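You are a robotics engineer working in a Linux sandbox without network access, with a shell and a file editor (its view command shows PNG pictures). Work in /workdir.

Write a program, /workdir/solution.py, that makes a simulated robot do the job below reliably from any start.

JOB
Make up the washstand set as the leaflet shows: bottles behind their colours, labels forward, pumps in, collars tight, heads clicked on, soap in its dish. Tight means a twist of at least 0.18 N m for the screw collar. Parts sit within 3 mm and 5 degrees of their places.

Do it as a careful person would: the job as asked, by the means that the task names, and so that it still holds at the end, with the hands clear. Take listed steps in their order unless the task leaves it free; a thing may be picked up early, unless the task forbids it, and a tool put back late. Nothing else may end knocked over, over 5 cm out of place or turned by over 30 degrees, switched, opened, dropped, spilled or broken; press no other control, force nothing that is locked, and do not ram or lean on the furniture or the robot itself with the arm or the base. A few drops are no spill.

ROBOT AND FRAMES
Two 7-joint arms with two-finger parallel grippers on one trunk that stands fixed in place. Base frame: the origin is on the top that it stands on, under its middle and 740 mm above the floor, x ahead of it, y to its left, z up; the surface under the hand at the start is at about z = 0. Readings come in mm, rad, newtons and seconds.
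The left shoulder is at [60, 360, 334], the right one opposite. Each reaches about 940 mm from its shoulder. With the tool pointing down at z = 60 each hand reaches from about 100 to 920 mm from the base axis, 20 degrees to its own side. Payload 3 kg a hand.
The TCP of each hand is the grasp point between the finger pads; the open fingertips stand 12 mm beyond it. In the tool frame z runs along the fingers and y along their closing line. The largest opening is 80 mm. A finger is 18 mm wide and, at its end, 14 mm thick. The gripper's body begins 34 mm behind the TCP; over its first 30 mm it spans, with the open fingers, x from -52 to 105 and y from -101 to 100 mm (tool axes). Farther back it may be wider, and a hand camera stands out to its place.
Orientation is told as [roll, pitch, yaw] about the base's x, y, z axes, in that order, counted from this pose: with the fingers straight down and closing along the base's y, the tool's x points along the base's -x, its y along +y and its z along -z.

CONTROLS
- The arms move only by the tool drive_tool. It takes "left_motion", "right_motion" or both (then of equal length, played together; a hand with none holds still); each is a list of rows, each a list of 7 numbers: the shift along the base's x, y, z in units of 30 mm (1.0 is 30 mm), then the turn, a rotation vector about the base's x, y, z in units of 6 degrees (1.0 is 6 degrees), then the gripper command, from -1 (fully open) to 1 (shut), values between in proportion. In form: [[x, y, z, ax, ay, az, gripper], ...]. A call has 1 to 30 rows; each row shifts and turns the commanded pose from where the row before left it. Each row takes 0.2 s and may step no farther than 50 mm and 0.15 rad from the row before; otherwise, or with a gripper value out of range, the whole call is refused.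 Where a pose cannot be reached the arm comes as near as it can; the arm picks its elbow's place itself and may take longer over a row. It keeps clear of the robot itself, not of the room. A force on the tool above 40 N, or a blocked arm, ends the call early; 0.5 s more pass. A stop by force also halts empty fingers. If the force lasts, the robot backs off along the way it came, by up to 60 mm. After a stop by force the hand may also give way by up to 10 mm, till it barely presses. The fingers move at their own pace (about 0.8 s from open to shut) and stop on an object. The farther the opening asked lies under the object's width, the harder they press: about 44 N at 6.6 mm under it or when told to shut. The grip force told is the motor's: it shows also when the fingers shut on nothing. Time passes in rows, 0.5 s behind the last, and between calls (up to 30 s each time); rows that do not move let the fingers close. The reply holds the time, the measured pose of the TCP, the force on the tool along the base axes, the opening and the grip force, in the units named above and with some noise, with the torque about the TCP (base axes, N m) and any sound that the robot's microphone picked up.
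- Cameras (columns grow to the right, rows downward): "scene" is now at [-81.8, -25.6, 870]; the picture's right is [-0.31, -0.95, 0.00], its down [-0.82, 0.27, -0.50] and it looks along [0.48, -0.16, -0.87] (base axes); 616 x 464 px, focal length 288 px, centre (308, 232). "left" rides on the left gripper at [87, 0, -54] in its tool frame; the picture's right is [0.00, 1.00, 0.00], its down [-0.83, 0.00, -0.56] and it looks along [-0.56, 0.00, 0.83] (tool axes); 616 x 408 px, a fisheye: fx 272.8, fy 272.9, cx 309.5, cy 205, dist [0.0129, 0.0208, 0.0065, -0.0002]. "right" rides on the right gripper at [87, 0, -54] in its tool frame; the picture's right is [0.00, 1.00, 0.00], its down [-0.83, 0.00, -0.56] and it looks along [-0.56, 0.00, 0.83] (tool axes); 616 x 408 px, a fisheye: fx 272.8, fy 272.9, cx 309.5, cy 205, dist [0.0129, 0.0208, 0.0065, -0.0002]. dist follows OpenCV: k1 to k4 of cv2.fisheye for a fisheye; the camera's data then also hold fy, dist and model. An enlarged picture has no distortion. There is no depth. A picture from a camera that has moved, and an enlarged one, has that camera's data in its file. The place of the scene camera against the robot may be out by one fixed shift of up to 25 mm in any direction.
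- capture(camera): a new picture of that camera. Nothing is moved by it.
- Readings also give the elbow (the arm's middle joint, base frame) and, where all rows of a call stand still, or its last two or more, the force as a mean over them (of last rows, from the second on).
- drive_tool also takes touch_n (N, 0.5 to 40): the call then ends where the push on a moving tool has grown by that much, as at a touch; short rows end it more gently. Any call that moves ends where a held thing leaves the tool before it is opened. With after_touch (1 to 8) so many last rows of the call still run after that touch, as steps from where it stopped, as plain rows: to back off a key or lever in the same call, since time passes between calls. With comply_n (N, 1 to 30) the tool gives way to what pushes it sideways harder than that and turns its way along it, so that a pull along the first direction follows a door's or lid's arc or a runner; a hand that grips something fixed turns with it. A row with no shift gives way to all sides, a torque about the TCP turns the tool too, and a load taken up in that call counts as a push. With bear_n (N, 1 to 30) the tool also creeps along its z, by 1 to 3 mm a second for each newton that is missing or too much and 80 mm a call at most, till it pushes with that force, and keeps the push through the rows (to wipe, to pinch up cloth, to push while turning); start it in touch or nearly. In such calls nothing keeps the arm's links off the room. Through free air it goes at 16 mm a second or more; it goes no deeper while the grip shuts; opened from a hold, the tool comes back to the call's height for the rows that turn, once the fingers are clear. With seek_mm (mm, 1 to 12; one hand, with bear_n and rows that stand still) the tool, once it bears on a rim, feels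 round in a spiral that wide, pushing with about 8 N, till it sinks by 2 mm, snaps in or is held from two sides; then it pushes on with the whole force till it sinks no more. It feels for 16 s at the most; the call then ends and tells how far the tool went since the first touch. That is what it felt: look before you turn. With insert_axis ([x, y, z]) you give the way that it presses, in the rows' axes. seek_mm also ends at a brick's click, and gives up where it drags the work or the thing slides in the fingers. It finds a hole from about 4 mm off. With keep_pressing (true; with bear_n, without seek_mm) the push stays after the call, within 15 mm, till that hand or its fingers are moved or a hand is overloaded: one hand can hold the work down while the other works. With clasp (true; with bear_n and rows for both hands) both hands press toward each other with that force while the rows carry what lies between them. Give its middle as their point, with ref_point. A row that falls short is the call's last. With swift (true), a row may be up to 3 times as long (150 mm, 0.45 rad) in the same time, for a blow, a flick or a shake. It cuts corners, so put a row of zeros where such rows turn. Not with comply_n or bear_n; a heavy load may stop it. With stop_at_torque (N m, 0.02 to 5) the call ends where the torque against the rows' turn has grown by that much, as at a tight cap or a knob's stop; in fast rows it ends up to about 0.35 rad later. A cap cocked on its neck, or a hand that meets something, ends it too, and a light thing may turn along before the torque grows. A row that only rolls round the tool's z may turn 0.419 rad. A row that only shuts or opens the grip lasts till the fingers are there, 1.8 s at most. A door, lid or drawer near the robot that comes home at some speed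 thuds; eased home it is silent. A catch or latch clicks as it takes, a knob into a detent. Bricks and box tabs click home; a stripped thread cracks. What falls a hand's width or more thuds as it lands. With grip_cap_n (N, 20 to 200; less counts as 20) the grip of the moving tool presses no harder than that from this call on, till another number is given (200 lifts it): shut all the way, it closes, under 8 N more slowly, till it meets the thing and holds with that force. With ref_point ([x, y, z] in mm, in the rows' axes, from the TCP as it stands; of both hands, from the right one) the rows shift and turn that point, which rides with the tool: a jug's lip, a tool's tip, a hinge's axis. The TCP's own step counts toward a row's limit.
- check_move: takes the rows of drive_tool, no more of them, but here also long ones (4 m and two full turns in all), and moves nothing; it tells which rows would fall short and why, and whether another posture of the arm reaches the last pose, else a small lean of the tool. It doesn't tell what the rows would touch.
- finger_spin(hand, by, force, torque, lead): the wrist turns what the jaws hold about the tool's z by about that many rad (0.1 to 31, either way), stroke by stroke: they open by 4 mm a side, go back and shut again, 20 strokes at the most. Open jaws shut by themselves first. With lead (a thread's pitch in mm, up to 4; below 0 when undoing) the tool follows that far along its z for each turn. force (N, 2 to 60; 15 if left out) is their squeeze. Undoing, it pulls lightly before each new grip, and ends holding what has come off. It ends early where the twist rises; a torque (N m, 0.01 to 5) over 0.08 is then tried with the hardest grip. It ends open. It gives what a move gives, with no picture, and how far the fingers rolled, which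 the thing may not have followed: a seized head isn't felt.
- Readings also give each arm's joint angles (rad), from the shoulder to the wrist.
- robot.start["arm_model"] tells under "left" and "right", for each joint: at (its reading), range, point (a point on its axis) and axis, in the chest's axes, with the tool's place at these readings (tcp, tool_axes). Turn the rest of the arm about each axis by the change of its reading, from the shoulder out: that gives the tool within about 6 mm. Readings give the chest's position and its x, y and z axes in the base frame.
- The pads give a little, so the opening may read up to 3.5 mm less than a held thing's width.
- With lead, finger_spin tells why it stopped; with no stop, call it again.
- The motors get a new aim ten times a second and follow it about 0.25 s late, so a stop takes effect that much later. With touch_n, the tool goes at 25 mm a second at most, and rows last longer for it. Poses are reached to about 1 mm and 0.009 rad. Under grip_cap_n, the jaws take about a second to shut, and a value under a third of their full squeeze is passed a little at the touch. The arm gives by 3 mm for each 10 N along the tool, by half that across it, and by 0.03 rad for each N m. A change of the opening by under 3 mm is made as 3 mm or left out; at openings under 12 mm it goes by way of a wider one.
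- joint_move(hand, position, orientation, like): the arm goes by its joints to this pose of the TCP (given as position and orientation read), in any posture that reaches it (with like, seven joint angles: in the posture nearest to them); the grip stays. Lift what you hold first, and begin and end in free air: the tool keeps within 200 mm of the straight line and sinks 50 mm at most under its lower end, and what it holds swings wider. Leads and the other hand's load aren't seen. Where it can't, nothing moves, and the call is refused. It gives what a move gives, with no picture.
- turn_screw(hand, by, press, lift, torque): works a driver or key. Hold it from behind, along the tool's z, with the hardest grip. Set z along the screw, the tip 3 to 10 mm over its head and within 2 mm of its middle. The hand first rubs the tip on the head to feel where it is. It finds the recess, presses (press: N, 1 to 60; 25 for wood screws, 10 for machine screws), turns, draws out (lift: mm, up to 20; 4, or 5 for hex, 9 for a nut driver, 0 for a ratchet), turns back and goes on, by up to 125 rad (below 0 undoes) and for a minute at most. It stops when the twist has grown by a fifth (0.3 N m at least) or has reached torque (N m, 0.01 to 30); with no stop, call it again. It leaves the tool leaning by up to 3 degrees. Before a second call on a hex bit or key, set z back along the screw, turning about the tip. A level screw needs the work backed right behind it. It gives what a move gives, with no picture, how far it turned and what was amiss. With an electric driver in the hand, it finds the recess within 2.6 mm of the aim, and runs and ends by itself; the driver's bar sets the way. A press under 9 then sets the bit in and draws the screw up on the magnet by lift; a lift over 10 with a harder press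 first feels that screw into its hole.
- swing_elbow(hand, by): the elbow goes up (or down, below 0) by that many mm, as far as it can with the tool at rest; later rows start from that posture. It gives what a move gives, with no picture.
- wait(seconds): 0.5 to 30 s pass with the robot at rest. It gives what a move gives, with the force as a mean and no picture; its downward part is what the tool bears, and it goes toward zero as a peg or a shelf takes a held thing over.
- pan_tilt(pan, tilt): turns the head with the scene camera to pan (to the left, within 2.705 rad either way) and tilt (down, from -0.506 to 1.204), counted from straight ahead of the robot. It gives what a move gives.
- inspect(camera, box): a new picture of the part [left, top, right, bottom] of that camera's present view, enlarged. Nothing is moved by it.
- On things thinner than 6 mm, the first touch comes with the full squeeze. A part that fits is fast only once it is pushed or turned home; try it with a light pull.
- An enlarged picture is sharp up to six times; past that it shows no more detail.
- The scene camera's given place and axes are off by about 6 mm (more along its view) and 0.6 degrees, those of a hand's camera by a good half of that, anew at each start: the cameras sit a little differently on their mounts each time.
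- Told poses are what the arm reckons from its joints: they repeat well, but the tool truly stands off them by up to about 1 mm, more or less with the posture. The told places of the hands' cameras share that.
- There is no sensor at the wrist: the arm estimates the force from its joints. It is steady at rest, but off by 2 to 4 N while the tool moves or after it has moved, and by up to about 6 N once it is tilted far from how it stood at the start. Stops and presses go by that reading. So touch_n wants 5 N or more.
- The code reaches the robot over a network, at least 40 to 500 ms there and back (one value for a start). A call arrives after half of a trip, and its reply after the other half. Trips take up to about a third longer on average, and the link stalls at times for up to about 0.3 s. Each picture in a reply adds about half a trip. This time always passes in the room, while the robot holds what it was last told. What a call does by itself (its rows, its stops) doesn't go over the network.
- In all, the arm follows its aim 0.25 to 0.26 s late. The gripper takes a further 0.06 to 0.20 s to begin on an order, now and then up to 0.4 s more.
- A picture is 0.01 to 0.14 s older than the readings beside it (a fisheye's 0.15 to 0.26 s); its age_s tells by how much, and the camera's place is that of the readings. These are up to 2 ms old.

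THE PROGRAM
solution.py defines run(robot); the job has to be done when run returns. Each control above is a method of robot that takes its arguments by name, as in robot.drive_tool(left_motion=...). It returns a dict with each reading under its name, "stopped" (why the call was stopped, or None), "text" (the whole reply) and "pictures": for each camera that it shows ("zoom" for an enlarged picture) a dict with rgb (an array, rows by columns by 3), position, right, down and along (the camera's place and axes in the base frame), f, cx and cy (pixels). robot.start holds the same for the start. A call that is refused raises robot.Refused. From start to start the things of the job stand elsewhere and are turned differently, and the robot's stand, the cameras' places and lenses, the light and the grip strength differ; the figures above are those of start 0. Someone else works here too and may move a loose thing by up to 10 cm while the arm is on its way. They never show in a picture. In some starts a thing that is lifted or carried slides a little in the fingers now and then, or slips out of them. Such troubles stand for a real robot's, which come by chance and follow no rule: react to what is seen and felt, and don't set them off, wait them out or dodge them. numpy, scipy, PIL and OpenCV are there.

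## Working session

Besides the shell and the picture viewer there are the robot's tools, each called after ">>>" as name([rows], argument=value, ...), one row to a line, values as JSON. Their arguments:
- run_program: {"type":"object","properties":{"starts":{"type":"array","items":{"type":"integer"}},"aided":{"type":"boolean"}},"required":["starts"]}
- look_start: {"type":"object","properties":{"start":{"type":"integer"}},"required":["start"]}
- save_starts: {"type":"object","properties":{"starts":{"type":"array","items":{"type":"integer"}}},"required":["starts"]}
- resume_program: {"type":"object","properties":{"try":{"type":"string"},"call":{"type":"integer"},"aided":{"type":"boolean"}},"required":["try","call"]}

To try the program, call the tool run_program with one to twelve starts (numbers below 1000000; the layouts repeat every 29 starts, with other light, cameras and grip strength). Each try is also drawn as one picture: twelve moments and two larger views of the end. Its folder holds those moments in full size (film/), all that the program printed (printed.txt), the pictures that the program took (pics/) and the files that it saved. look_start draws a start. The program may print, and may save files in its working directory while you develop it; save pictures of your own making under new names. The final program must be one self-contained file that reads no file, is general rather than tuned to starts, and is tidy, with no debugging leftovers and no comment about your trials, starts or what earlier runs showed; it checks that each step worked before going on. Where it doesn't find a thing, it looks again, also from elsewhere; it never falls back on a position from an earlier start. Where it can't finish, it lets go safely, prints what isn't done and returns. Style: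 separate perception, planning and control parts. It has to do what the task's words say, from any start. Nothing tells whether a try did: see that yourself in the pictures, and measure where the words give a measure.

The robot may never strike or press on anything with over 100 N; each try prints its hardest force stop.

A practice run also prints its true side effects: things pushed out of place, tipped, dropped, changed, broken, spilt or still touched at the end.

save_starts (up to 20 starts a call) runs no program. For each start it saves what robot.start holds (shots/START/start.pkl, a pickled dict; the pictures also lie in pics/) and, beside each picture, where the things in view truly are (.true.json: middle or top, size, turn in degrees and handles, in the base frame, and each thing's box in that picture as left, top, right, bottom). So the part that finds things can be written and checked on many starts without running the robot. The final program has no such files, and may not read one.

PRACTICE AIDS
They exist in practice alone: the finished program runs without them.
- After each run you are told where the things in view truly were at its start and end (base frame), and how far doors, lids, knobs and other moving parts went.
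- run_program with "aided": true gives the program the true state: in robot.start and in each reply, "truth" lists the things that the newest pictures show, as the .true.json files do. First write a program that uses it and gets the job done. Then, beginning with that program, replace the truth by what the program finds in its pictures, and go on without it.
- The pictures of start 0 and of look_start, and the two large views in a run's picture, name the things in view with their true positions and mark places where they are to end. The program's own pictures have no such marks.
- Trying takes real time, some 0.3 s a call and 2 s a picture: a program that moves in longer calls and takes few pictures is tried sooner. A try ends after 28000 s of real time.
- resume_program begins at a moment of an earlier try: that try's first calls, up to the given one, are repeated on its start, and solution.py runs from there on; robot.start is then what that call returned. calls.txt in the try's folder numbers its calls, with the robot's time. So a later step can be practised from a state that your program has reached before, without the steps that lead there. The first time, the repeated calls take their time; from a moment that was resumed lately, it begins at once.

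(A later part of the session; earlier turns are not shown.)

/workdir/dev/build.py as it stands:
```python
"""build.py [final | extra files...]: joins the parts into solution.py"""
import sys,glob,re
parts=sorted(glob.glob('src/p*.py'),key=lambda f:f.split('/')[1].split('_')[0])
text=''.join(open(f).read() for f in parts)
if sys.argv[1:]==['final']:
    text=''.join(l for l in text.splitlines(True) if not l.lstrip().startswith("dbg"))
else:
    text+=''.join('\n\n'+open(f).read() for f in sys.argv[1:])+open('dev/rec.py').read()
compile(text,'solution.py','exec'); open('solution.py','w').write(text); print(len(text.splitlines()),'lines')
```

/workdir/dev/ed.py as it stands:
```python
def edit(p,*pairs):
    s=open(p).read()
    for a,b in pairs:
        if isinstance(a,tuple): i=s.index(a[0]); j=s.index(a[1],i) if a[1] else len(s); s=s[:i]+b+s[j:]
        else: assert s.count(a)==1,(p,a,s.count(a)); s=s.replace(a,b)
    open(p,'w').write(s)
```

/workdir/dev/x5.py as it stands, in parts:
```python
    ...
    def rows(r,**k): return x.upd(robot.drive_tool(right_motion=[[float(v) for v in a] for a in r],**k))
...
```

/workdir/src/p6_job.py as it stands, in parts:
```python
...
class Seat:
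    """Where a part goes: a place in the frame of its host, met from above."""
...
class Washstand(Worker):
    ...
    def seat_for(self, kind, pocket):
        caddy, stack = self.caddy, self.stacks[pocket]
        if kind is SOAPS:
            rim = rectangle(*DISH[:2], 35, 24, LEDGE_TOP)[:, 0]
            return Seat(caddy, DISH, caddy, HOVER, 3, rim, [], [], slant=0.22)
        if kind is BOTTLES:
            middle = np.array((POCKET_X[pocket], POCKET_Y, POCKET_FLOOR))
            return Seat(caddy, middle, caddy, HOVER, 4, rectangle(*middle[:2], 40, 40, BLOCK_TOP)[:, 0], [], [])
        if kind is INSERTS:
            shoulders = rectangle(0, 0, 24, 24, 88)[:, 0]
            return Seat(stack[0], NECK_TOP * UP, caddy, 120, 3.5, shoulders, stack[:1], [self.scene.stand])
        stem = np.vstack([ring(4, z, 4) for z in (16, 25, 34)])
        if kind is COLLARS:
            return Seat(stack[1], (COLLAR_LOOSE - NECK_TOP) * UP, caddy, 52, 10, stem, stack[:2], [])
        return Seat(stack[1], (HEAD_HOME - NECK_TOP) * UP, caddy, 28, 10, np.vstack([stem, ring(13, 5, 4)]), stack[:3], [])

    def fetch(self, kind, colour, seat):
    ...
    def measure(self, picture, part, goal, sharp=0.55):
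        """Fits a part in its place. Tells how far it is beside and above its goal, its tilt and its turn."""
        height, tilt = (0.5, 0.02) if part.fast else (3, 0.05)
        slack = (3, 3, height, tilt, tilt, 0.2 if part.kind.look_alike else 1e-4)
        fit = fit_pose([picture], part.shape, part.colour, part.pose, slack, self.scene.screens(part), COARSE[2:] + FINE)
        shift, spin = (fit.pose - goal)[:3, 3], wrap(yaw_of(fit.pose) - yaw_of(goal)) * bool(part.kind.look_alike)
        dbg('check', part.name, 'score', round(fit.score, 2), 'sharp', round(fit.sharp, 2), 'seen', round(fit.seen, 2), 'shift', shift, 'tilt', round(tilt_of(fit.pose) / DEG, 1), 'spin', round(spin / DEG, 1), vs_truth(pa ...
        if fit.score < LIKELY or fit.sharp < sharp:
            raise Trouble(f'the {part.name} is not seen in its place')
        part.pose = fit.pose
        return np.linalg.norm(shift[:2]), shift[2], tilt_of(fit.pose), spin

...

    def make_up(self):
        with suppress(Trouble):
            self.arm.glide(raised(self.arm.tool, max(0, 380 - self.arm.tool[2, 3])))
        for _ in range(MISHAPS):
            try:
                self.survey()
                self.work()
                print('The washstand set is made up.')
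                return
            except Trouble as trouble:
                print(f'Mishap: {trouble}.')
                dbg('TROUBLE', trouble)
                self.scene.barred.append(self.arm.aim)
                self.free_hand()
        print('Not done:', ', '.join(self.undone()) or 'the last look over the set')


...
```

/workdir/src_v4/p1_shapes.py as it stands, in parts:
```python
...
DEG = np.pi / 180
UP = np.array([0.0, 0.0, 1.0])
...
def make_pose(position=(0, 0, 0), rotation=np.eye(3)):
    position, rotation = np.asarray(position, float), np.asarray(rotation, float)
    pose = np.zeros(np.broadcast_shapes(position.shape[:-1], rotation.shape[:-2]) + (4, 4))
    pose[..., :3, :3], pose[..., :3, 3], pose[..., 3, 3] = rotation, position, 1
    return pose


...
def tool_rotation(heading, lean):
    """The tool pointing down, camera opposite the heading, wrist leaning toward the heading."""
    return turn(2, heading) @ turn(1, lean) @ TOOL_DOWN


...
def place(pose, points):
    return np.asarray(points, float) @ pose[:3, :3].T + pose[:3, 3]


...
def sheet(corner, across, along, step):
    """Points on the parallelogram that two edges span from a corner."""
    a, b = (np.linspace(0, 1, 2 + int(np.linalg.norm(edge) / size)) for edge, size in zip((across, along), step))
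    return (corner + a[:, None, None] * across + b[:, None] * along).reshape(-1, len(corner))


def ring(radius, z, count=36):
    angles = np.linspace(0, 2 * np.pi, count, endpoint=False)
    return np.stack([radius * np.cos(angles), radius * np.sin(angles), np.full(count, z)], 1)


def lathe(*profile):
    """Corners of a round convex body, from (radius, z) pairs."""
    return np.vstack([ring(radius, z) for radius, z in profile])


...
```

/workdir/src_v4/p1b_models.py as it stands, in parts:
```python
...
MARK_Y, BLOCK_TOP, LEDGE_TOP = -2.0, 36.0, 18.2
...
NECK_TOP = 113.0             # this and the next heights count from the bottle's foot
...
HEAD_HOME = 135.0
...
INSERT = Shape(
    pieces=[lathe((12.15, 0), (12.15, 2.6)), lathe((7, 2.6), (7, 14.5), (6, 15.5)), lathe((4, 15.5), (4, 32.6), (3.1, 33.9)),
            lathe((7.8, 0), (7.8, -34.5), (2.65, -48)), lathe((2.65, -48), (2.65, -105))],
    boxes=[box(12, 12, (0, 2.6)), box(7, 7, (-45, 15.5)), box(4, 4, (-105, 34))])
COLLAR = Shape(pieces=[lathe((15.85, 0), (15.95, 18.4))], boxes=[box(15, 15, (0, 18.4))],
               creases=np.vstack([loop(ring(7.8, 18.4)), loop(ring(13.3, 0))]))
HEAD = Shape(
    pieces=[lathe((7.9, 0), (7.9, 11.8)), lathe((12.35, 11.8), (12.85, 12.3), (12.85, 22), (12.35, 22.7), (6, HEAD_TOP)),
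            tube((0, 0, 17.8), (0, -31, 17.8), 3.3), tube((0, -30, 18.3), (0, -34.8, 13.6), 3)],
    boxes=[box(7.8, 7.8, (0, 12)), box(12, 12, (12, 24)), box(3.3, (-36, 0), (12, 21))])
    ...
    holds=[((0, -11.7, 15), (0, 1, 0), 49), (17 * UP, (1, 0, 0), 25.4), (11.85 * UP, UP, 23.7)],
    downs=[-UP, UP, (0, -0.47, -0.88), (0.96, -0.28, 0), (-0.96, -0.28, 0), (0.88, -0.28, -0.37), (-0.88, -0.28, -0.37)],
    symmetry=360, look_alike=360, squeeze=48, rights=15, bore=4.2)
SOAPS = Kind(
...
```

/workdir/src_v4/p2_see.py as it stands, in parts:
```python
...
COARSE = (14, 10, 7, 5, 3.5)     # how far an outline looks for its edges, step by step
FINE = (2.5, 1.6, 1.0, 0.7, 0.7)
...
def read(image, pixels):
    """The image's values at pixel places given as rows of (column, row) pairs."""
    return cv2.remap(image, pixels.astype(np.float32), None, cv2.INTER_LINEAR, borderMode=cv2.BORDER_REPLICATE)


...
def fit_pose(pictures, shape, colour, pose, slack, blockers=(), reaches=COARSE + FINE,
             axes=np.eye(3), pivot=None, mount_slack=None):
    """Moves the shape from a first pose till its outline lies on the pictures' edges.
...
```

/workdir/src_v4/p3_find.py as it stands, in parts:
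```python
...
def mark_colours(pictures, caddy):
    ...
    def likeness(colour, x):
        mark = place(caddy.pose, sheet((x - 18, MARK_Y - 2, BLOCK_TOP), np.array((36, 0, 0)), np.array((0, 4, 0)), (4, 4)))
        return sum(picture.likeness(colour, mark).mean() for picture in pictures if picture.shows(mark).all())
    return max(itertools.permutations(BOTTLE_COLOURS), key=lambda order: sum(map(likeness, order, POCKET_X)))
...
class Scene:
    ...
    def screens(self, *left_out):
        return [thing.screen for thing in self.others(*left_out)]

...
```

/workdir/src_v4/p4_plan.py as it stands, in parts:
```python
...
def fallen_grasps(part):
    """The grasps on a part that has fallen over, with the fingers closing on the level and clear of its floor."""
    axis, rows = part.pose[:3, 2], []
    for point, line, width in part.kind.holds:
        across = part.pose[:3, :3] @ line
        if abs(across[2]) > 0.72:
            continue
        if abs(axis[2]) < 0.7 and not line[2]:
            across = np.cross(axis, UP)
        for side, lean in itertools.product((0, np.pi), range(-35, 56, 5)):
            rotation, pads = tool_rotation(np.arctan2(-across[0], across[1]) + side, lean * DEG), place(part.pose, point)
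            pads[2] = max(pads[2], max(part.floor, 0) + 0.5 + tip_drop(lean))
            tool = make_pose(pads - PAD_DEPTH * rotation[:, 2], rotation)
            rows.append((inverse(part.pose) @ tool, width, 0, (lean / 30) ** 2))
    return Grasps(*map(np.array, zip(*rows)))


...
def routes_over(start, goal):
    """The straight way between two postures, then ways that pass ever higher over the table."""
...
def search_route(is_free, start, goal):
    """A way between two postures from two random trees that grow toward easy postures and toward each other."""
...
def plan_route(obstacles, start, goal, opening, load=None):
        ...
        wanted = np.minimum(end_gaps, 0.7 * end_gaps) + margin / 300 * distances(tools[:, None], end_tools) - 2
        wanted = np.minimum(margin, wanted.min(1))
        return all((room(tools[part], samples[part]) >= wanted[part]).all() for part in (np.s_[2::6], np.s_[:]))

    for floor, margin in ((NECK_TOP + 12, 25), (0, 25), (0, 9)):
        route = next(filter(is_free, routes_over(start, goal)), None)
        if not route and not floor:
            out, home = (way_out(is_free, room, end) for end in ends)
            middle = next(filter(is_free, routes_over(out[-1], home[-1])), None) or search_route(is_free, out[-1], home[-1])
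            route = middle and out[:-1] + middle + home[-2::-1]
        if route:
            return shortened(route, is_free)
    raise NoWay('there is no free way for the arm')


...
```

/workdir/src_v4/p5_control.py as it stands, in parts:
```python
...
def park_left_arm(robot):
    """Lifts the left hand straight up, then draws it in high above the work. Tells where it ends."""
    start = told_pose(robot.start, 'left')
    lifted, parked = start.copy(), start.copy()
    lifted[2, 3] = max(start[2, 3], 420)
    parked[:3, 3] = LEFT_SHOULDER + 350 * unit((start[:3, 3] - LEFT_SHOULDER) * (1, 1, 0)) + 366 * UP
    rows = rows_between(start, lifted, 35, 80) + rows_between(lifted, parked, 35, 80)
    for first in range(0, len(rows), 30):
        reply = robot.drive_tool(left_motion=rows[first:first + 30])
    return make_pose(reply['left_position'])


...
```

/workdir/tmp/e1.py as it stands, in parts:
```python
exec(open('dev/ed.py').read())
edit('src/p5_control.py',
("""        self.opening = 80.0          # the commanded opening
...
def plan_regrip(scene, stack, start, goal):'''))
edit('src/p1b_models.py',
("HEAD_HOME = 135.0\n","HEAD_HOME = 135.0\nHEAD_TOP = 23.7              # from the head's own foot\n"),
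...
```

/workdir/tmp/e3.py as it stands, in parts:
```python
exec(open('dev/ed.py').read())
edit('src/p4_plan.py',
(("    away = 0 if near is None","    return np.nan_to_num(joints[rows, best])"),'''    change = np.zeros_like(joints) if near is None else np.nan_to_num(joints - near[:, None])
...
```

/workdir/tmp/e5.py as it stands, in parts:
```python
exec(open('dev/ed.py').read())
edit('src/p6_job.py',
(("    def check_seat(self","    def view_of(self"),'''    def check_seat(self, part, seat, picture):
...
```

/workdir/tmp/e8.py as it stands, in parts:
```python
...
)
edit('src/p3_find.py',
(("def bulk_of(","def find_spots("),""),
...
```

```bash
cd /workdir; python3 - <<'EOF'
exec(open('dev/ed.py').read())
edit('src/p1b_models.py',
("""    pieces=[lathe((12.15, 0), (12.15, 2.6)), lathe((7, 2.6), (7, 14.5), (6, 15.5)), lathe((4, 15.5), (4, 32.6), (3.1, 33.9)),
            lathe((7.8, 0), (7.8, -34.5), (2.65, -48)), lathe((2.65, -48), (2.65, -105))],
""","""    pieces=[lathe((12.15, 0), (12.15, 2.6)), lathe((7, 2.6), (7, 14.5), (6, 15.5)),
            lathe((4, 15.5), (4, 32.6), (3.1, 33.9)), lathe((7.8, 0), (7.8, -34.5), (2.65, -48)),
            lathe((2.65, -48), (2.65, -105))],
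"""),
("lathe((7.9, 0), (7.9, 11.8)), lathe((12.35, 11.8)","lathe((7.9, 0), (7.9, 11.8)),\n            lathe((12.35, 11.8)"),
("(-0.96, -0.28, 0), (0.88, -0.28, -0.37)","(-0.96, -0.28, 0),\n           (0.88, -0.28, -0.37)"))
edit('src/p3_find.py',
("""        mark = place(caddy.pose, sheet((x - 18, MARK_Y - 2, BLOCK_TOP), np.array((36, 0, 0)), np.array((0, 4, 0)), (4, 4)))
""","""        mark = sheet((x - 18, MARK_Y - 2, BLOCK_TOP), np.array((36, 0, 0)), np.array((0, 4, 0)), (4, 4))
        mark = place(caddy.pose, mark)
"""))
edit('src/p4_plan.py',
("""            rotation, pads = tool_rotation(np.arctan2(-across[0], across[1]) + side, lean * DEG), place(part.pose, point)
""","""            rotation = tool_rotation(np.arctan2(-across[0], across[1]) + side, lean * DEG)
            pads = place(part.pose, point)
"""),
("""            middle = next(filter(is_free, routes_over(out[-1], home[-1])), None) or search_route(is_free, out[-1], home[-1])
""","""            middle = (next(filter(is_free, routes_over(out[-1], home[-1])), None)
                      or search_route(is_free, out[-1], home[-1]))
"""))
edit('src/p5_control.py',
("""    for first in range(0, len(rows), 30):
        reply = robot.drive_tool(left_motion=rows[first:first + 30])
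    return make_pose(reply['left_position'])
""","""    reply = robot.start
    with suppress(robot.Refused):
        for first in range(0, len(rows), 30):
            reply = robot.drive_tool(left_motion=rows[first:first + 30])
            if reply['stopped']:
                break
    return make_pose(reply['left_position'])
"""))
edit('src/p6_job.py',
("""        return Seat(stack[1], (HEAD_HOME - NECK_TOP) * UP, caddy, 28, 10, np.vstack([stem, ring(13, 5, 4)]), stack[:3], [])
""","""        marks = np.vstack([stem, ring(13, 5, 4)])
        return Seat(stack[1], (HEAD_HOME - NECK_TOP) * UP, caddy, 28, 10, marks, stack[:3], [])
"""),
("""        fit = fit_pose([picture], part.shape, part.colour, part.pose, slack, self.scene.screens(part), COARSE[2:] + FINE)
        shift,""","""        fit = fit_pose([picture], part.shape, part.colour, part.pose, slack, self.scene.screens(part),
                       COARSE[2:] + FINE)
        shift,"""),
("""    def make_up(self):
        with""",'''    def make_up(self):
        """Works till the set is done. After a mishap, or a computation that has failed, all is looked over anew."""
        with'''),
("            except Trouble as trouble:\n                print","            except (Trouble, ValueError, IndexError) as trouble:\n                print"))
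EOF
python3 dev/build.py final; python3 dev/lint.py; grep -v "^ *dbg" src/p2_see.py
```

```text
2569 lines
unused def run


# ======================================================================================
# Perception
# ======================================================================================

CAMERA_IN_TOOL = make_pose((86.4, 0, -53.9), [[0, -0.8267, -0.5626], [1, 0, 0], [0, -0.5626, 0.8267]])
COARSE = (14, 10, 7, 5, 3.5)     # how far an outline looks for its edges, step by step
FINE = (2.5, 1.6, 1.0, 0.7, 0.7)


def ramp(values, low, high):
    return np.clip((values - low) / (high - low), 0, 1)


# How like a colour a pixel is, from its red/green, blue/green and brightness against the wood's.
COLOURS = {
    'yellow': lambda r, b, v: ramp(-b - r, 0.4, 0.8) * ramp(r, -0.6, -0.4) * ramp(v, -1.3, -0.9),
    'green': lambda r, b, v: ramp(-r - 0.5 * b, 0.35, 0.65) * ramp(r, -0.35, -0.55) * ramp(b, 0.5, 0.3),
    'purple': lambda r, b, v: ramp(b, 0.55, 0.85) * ramp(r, -0.3, -0.15),
    'pink': lambda r, b, v: (ramp(r + 0.55 * b, 0.0, 0.1) * ramp(r, 0.45, 0.3) * ramp(b, 0.06, 0.18)
                             * ramp(b, 0.75, 0.6) * ramp(v, -0.8, -0.5)),
    'black': lambda r, b, v: ramp(v - 0.9 * np.clip(b, -0.3, 0.45), -0.8, -1.3) * ramp(b, 0.9, 0.7)
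                             * ramp(r, -0.7, -0.5),
    'pale': lambda r, b, v: (ramp(b - r, 0.25, 0.5) * ramp(b, 0.8, 0.65) * ramp(r, -0.55, -0.42)
                             * ramp(r, -0.04, -0.12) * ramp(v, -1.0, -0.6)),
    'wood': lambda r, b, v: (ramp(b - r, 0.5, 0.3) * ramp(b, -0.65, -0.45) * ramp(abs(r + 0.4 * b), 0.22, 0.12)
                             * ramp(v, -1.5, -1.1)),
    'black or grey': lambda r, b, v: np.maximum(COLOURS['black'](r, b, v), COLOURS['pale'](r, b, v)),
    'warm pale': lambda r, b, v: (ramp(b - r, 0.12, 0.36) * ramp(b, 0.8, 0.65) * ramp(r, -0.55, -0.42)
                                  * ramp(r, 0.0, -0.07) * ramp(v, -1.0, -0.6)),
    'warm pink': lambda r, b, v: np.maximum(COLOURS['pink'](r, b, v), ramp(r + 0.55 * b, 0.13, 0.24)
                                            * ramp(r, 0.65, 0.52) * ramp(b, 0.5, 0.35) * ramp(v, -1.5, -1.1)),
}
# A sheen turns black parts grey, and light from the table warms the sides of the light ones.
SHADES = {'black': ('black', 'black or grey'), 'pale': ('pale', 'warm pale'), 'pink': ('warm pink',)}


def tints(rgb):
    logs = np.log(cv2.GaussianBlur(rgb.astype(np.float32), (0, 0), 0.7) + 6)
    return np.dstack([logs[..., 0] - logs[..., 1], logs[..., 2] - logs[..., 1], logs.max(2)])


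def read(image, pixels):
    """The image's values at pixel places given as rows of (column, row) pairs."""
    return cv2.remap(image, pixels.astype(np.float32), None, cv2.INTER_LINEAR, borderMode=cv2.BORDER_REPLICATE)


def to_pixels(lens, local):
    """Projects points that are given in the camera's axes."""
    x, y, z = np.moveaxis(local, -1, 0)
    if lens.get('model') == 'fisheye':
        across = np.hypot(x, y) + 1e-9
        angle = np.minimum(np.arctan2(across, z), 1.5)
        gain = angle * np.polyval(np.r_[lens['dist'][::-1], 1], angle ** 2) / across
    else:
        gain = 1 / np.maximum(z, 1.0)
    return np.stack([lens['cx'] - 0.5 + lens['f'] * gain * x,
                     lens['cy'] - 0.5 + lens.get('fy', lens['f']) * gain * y], -1)


def crosses(start, ways, boxes):
    """Which of the lines from a start, each as long as its way, meet any of the boxes."""
    low, high = ((boxes[:, side, None] - start) / ways for side in (0, 1))
    enter, leave = np.minimum(low, high).max(2), np.maximum(low, high).min(2)
    return ((enter < leave) & (enter < 1) & (leave > 0)).any(0)


def blocked(eye, points, blockers):
    """Which of the points lie behind or inside any of the (pose, boxes) pairs, seen from the eye."""
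    hidden = np.zeros(len(points), bool)
    for pose, boxes in blockers:
        back, boxes = inverse(pose), np.array(boxes)
        start = place(back, eye)
        ways = place(back, points) - start
        ways[abs(ways) < 1e-9] = 1e-9
        near = crosses(start, ways, np.array([[boxes[:, 0].min(0), boxes[:, 1].max(0)]]))
        hidden[near] |= crosses(start, ways[near], boxes)
    return hidden


@dataclass
class Calibration:
    """What is learnt about the hand camera at the start."""
    mount: np.ndarray = field(default_factory=lambda: np.eye(4))   # its true pose against the told one
    wood: np.ndarray = None                                        # the table's tints


class Picture:
    """A picture of the hand camera, with the hand as it stood."""

    def __init__(self, data, calibration, hand):
        self.rgb, self.calibration, self.hand = data['rgb'], calibration, hand
        self.lens = {key: value for key, value in data.items() if key != 'rgb'}
        left, _, right = np.linalg.svd(np.stack([data['right'], data['down'], data['along']], 1))
        self.told = make_pose(data['position'], left @ right)
        self.maps = {}

    @property
    def camera(self):
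        return self.told @ self.calibration.mount

    @property
    def eye(self):
        return self.camera[:3, 3]

    def project(self, points):
        camera = self.camera
        return to_pixels(self.lens, (points - camera[:3, 3]) @ camera[:3, :3])

    def shows(self, points, blockers=()):
        pixels = self.project(points)
        inside = ((pixels > 4) & (pixels < np.array(self.rgb.shape[1::-1]) - 5)).all(1)
        inside &= unit(points - self.eye) @ self.camera[:3, 2] > 0.5
        inside[inside] = ~blocked(self.eye, points[inside], [self.hand, *blockers])
        return inside

    def map(self, name):
        """The smoothed picture ('rgb'), or how like a colour each pixel is."""
        if name not in self.maps:
            if name == 'rgb':
                self.maps[name] = cv2.GaussianBlur(self.rgb.astype(np.float32), (0, 0), 0.8)
            else:
                against_wood = np.moveaxis(tints(self.rgb) - self.calibration.wood, 2, 0)
                self.maps[name] = COLOURS[name](*against_wood).astype(np.float32)
        return self.maps[name]

    def likeness(self, colour, points):
        return read(self.map(colour), self.project(points)[None])[0]


def spread_along(edges, lengths, step):
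    """Evenly spaced points on the edges, and the edge that each lies on."""
    ends = np.cumsum(lengths)
    marks = np.arange(step / 2, ends[-1], step)
    index = np.searchsorted(ends, marks)
    share = ((ends[index] - marks) / lengths[index])[:, None]
    return edges[index, 0] * share + edges[index, 1] * (1 - share), index


def outline(picture, shape, pose, count=180):
    """Points of the shape's outline and creases: places, outward normals in the picture, which are outline."""
    pieces = [place(pose, piece) for piece in shape.pieces]
    mask = np.zeros(picture.rgb.shape[:2], np.uint8)
    edges = []
    for piece in pieces:
        pixels = np.clip(picture.project(piece), -1e4, 1e4).astype(np.float32)
        hull = cv2.convexHull(pixels, clockwise=False, returnPoints=False)[:, 0]
        cv2.fillConvexPoly(mask, np.round(pixels[hull] * 16).astype(np.int32), 1, shift=4)
        edges.append(loop(piece[hull]))
    outer_count = sum(map(len, edges))
    edges = np.vstack(edges + [place(pose, shape.creases)])
    along = np.diff(picture.project(edges), axis=1)[:, 0]
    lengths = np.linalg.norm(along, axis=1)
    shares = lengths + 0.5 * lengths.mean()      # so that tight bends, with their short edges, get their due
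    points, index = spread_along(edges, shares, shares.sum() / count)
    normals, outer = unit(along[index])[:, ::-1] * (1, -1), index < outer_count
    covered = read(mask, (picture.project(points) + 2.5 * normals)[None])[0] > 0
    body = pose, [extent + [[0.4], [-0.4]] for extent in shape.boxes]
    keep = ~np.where(outer, covered, blocked(picture.eye, points, [body]))
    return points[keep], normals[keep], outer[keep]


def slid_onto(picture, shape, colour, pose, reach):
    """Slides a pose on the level to where its outline best bounds the colour. Tells how well, and that pose."""
    points, normals, outer = outline(picture, shape, pose, 80)
    points, normals = points[outer], normals[outer]
    shifts = sheet((-reach, -reach, 0), np.array((2 * reach, 0, 0)), np.array((0, 2 * reach, 0)), (3, 3))
    pixels = picture.project(points + shifts[:, None])
    gap = 2.8 * picture.lens['f'] / np.linalg.norm(place(pose, shape.middle) - picture.eye) * normals
    contrasts = np.mean([read(picture.map(shade), pixels - gap) - read(picture.map(shade), pixels + gap)
                         for shade in SHADES.get(colour, [colour])], (0, 2))
    return contrasts.max(), shifted(pose, shifts[contrasts.argmax()])


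@dataclass
class Edges:
    """Edges found next to a shape's outline in one picture."""
    points: np.ndarray       # on the shape
    slopes: np.ndarray       # mm that the outline moves outward for a mm that a point moves
    offsets: np.ndarray      # mm from the outline out to the edge
    strengths: np.ndarray
    contrasts: np.ndarray    # the thing's colour inside the outline less that outside; nan at creases
    pixel: float             # mm for a pixel
    total: int               # outline points, the hidden ones too


def find_edges(picture, shape, colour, pose, reach, blockers):
    points, normals, outer = outline(picture, shape, pose)
    total = len(points)
    shown = picture.shows(points, blockers)
    if shown.sum() < 8:
        return None
    points, normals, outer = points[shown], normals[shown], outer[shown]
    pixels = picture.project(points)
    slopes = np.stack([((picture.project(points + 0.1 * axis) - pixels) * normals).sum(1) / 0.1
                       for axis in np.eye(3)], 1)
    scales = np.linalg.norm(slopes, axis=1)
    steps = np.maximum(reach * scales, 2.5) / 10
    line = pixels[:, None] + normals[:, None] * (steps[:, None] * np.arange(-15, 16))[..., None]

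    shades = [picture.map(shade) for shade in SHADES.get(colour, [colour])]
    rgb = read(picture.map('rgb'), line)
    change = np.linalg.norm(rgb[:, 6:27] - rgb[:, 4:25], axis=2) / np.minimum(2 * steps, 2.5)[:, None]
    sums = np.cumsum([read(shade, line) for shade in shades], 2)
    fall = (sums[..., 4:25] - sums[..., 0:21] - sums[..., 9:30] + sums[..., 5:26]).max(0) / 4
    belief = np.where(outer[:, None], 0.08 + np.maximum(fall, 0), 0.5)
    softened = change / (change + 0.25 * rgb[:, 5:26].mean(2) + 8)
    best = (softened * belief * np.exp(-0.5 * (np.arange(-10, 11) / 8) ** 2))[:, 1:-1].argmax(1) + 1
    rows = np.arange(len(points))
    for _ in range(3):
        best = np.clip(best + change[rows[:, None], best[:, None] + (-1, 0, 1)].argmax(1) - 1, 1, 19)
    before, peak, after = (change[rows, best + side] for side in (-1, 0, 1))
    between = np.clip(0.5 * (after - before) / np.maximum(2 * peak - before - after, 1e-6), -1, 1)
    strengths = ramp(softened[rows, best], 0.04, 0.2) * ramp(belief[rows, best], -0.1, 0.4)

    gap = np.maximum(1.2 * scales, 2)[:, None] * normals
    contrasts = np.max([np.subtract(*read(shade, np.stack([pixels - gap, pixels + gap]))) for shade in shades], 0)
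    return Edges(points, slopes / scales[:, None], (best + between - 10) * steps / scales, strengths,
                 np.where(outer, contrasts, np.nan), 1 / np.median(scales), total)


# A fit with a score under the first is a miss; over the second, it is trusted; no shadow gets to the third.
LIKELY, SURE, CLEAR = 0.4, 0.55, 0.66


@dataclass
class Fit:
    pose: np.ndarray
    seen: float = 0.0        # share of the outline that is in view
    contrast: float = 0.0    # how much the thing's colour ends at the outline
    sharp: float = 0.0       # share of the outline in view with an edge right on it

    @property
    def score(self):
        return (self.contrast + self.sharp) / 2 * min(1.0, self.seen / 0.25)

    @property
    def certain(self):
        """Whether the fit shows a thing to be there that wasn't known before."""
        return self.score > SURE and self.sharp > 0.7 and self.seen > 0.4


def fit_pose(pictures, shape, colour, pose, slack, blockers=(), reaches=COARSE + FINE,
             axes=np.eye(3), pivot=None, mount_slack=None):
    """Moves the shape from a first pose till its outline lies on the pictures' edges.

    slack tells how far the pose may be out, along and about the given axes through the pivot (a point
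    of the shape, its middle if left out). With mount_slack the camera's mount is corrected in the same go.
    """
    first, calibration, pivot = pose, pictures[0].calibration, shape.middle if pivot is None else pivot
    firmness = 1 / np.r_[slack, np.full(6, 1e-6) if mount_slack is None else mount_slack] ** 2
    found = []
    for reach in reaches:
        centre = place(pose, pivot)
        found = [(picture, find_edges(picture, shape, colour, pose, reach, blockers)) for picture in pictures]
        found = [(picture, edges) for picture, edges in found if edges]
        if not found:
            return Fit(pose)
        rates = np.vstack([np.hstack([
            edges.slopes @ axes, np.cross(edges.points - centre, edges.slopes) @ axes,
            -edges.slopes @ picture.camera[:3, :3],
            -np.cross(edges.points - picture.eye, edges.slopes) @ picture.camera[:3, :3]])
            for picture, edges in found])
        offsets = np.concatenate([edges.offsets for _, edges in found])
        noise = np.concatenate([np.full(len(edges.points), max(0.15, 0.6 * edges.pixel, reach / 5))
                                for _, edges in found])
        trust = np.concatenate([edges.strengths * 30 / edges.total for _, edges in found]) / noise ** 2
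        drift = np.r_[(centre - place(first, pivot)) @ axes,
                      rotation_vector(pose[:3, :3] @ first[:3, :3].T) @ axes,
                      calibration.mount[:3, 3], rotation_vector(calibration.mount[:3, :3])]
        drift[6:] *= mount_slack is not None
        step = np.zeros(12)
        for width in (4, 2, 1.5, 1.5):
            weights = trust / (1 + ((offsets - rates @ step) / (width * noise)) ** 2) ** 2
            step = np.linalg.solve((rates.T * weights) @ rates + np.diag(firmness),
                                   rates.T @ (weights * offsets) - firmness * drift)
        move = make_pose(centre + axes @ step[:3], from_rotation_vector(axes @ step[3:6]))
        pose = move @ shifted(pose, -centre)
        if mount_slack is not None:
            calibration.mount = calibration.mount @ make_pose(step[6:9], from_rotation_vector(step[9:]))
    sharp = np.concatenate([(abs(e.offsets) < max(0.45, 1.2 * e.pixel)) & (e.strengths > 0.15) for _, e in found])
    contrasts = np.concatenate([edges.contrasts for _, edges in found])
    contrasts = contrasts[~np.isnan(contrasts)] if shape.pieces else sharp
    seen = max(len(edges.points) / edges.total for _, edges in found)
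    return Fit(pose, seen, contrasts.mean() if len(contrasts) else 0.0, sharp.mean())
```

```bash
cd /workdir; python3 dev/build.py final; rm -rf src_v4; cp -r src src_v4; cp solution.py tmp/final_a.py; md5sum solution.py
```

```text
2569 lines
171c2c65433ef099966d6a8adae5efbb  solution.py
```

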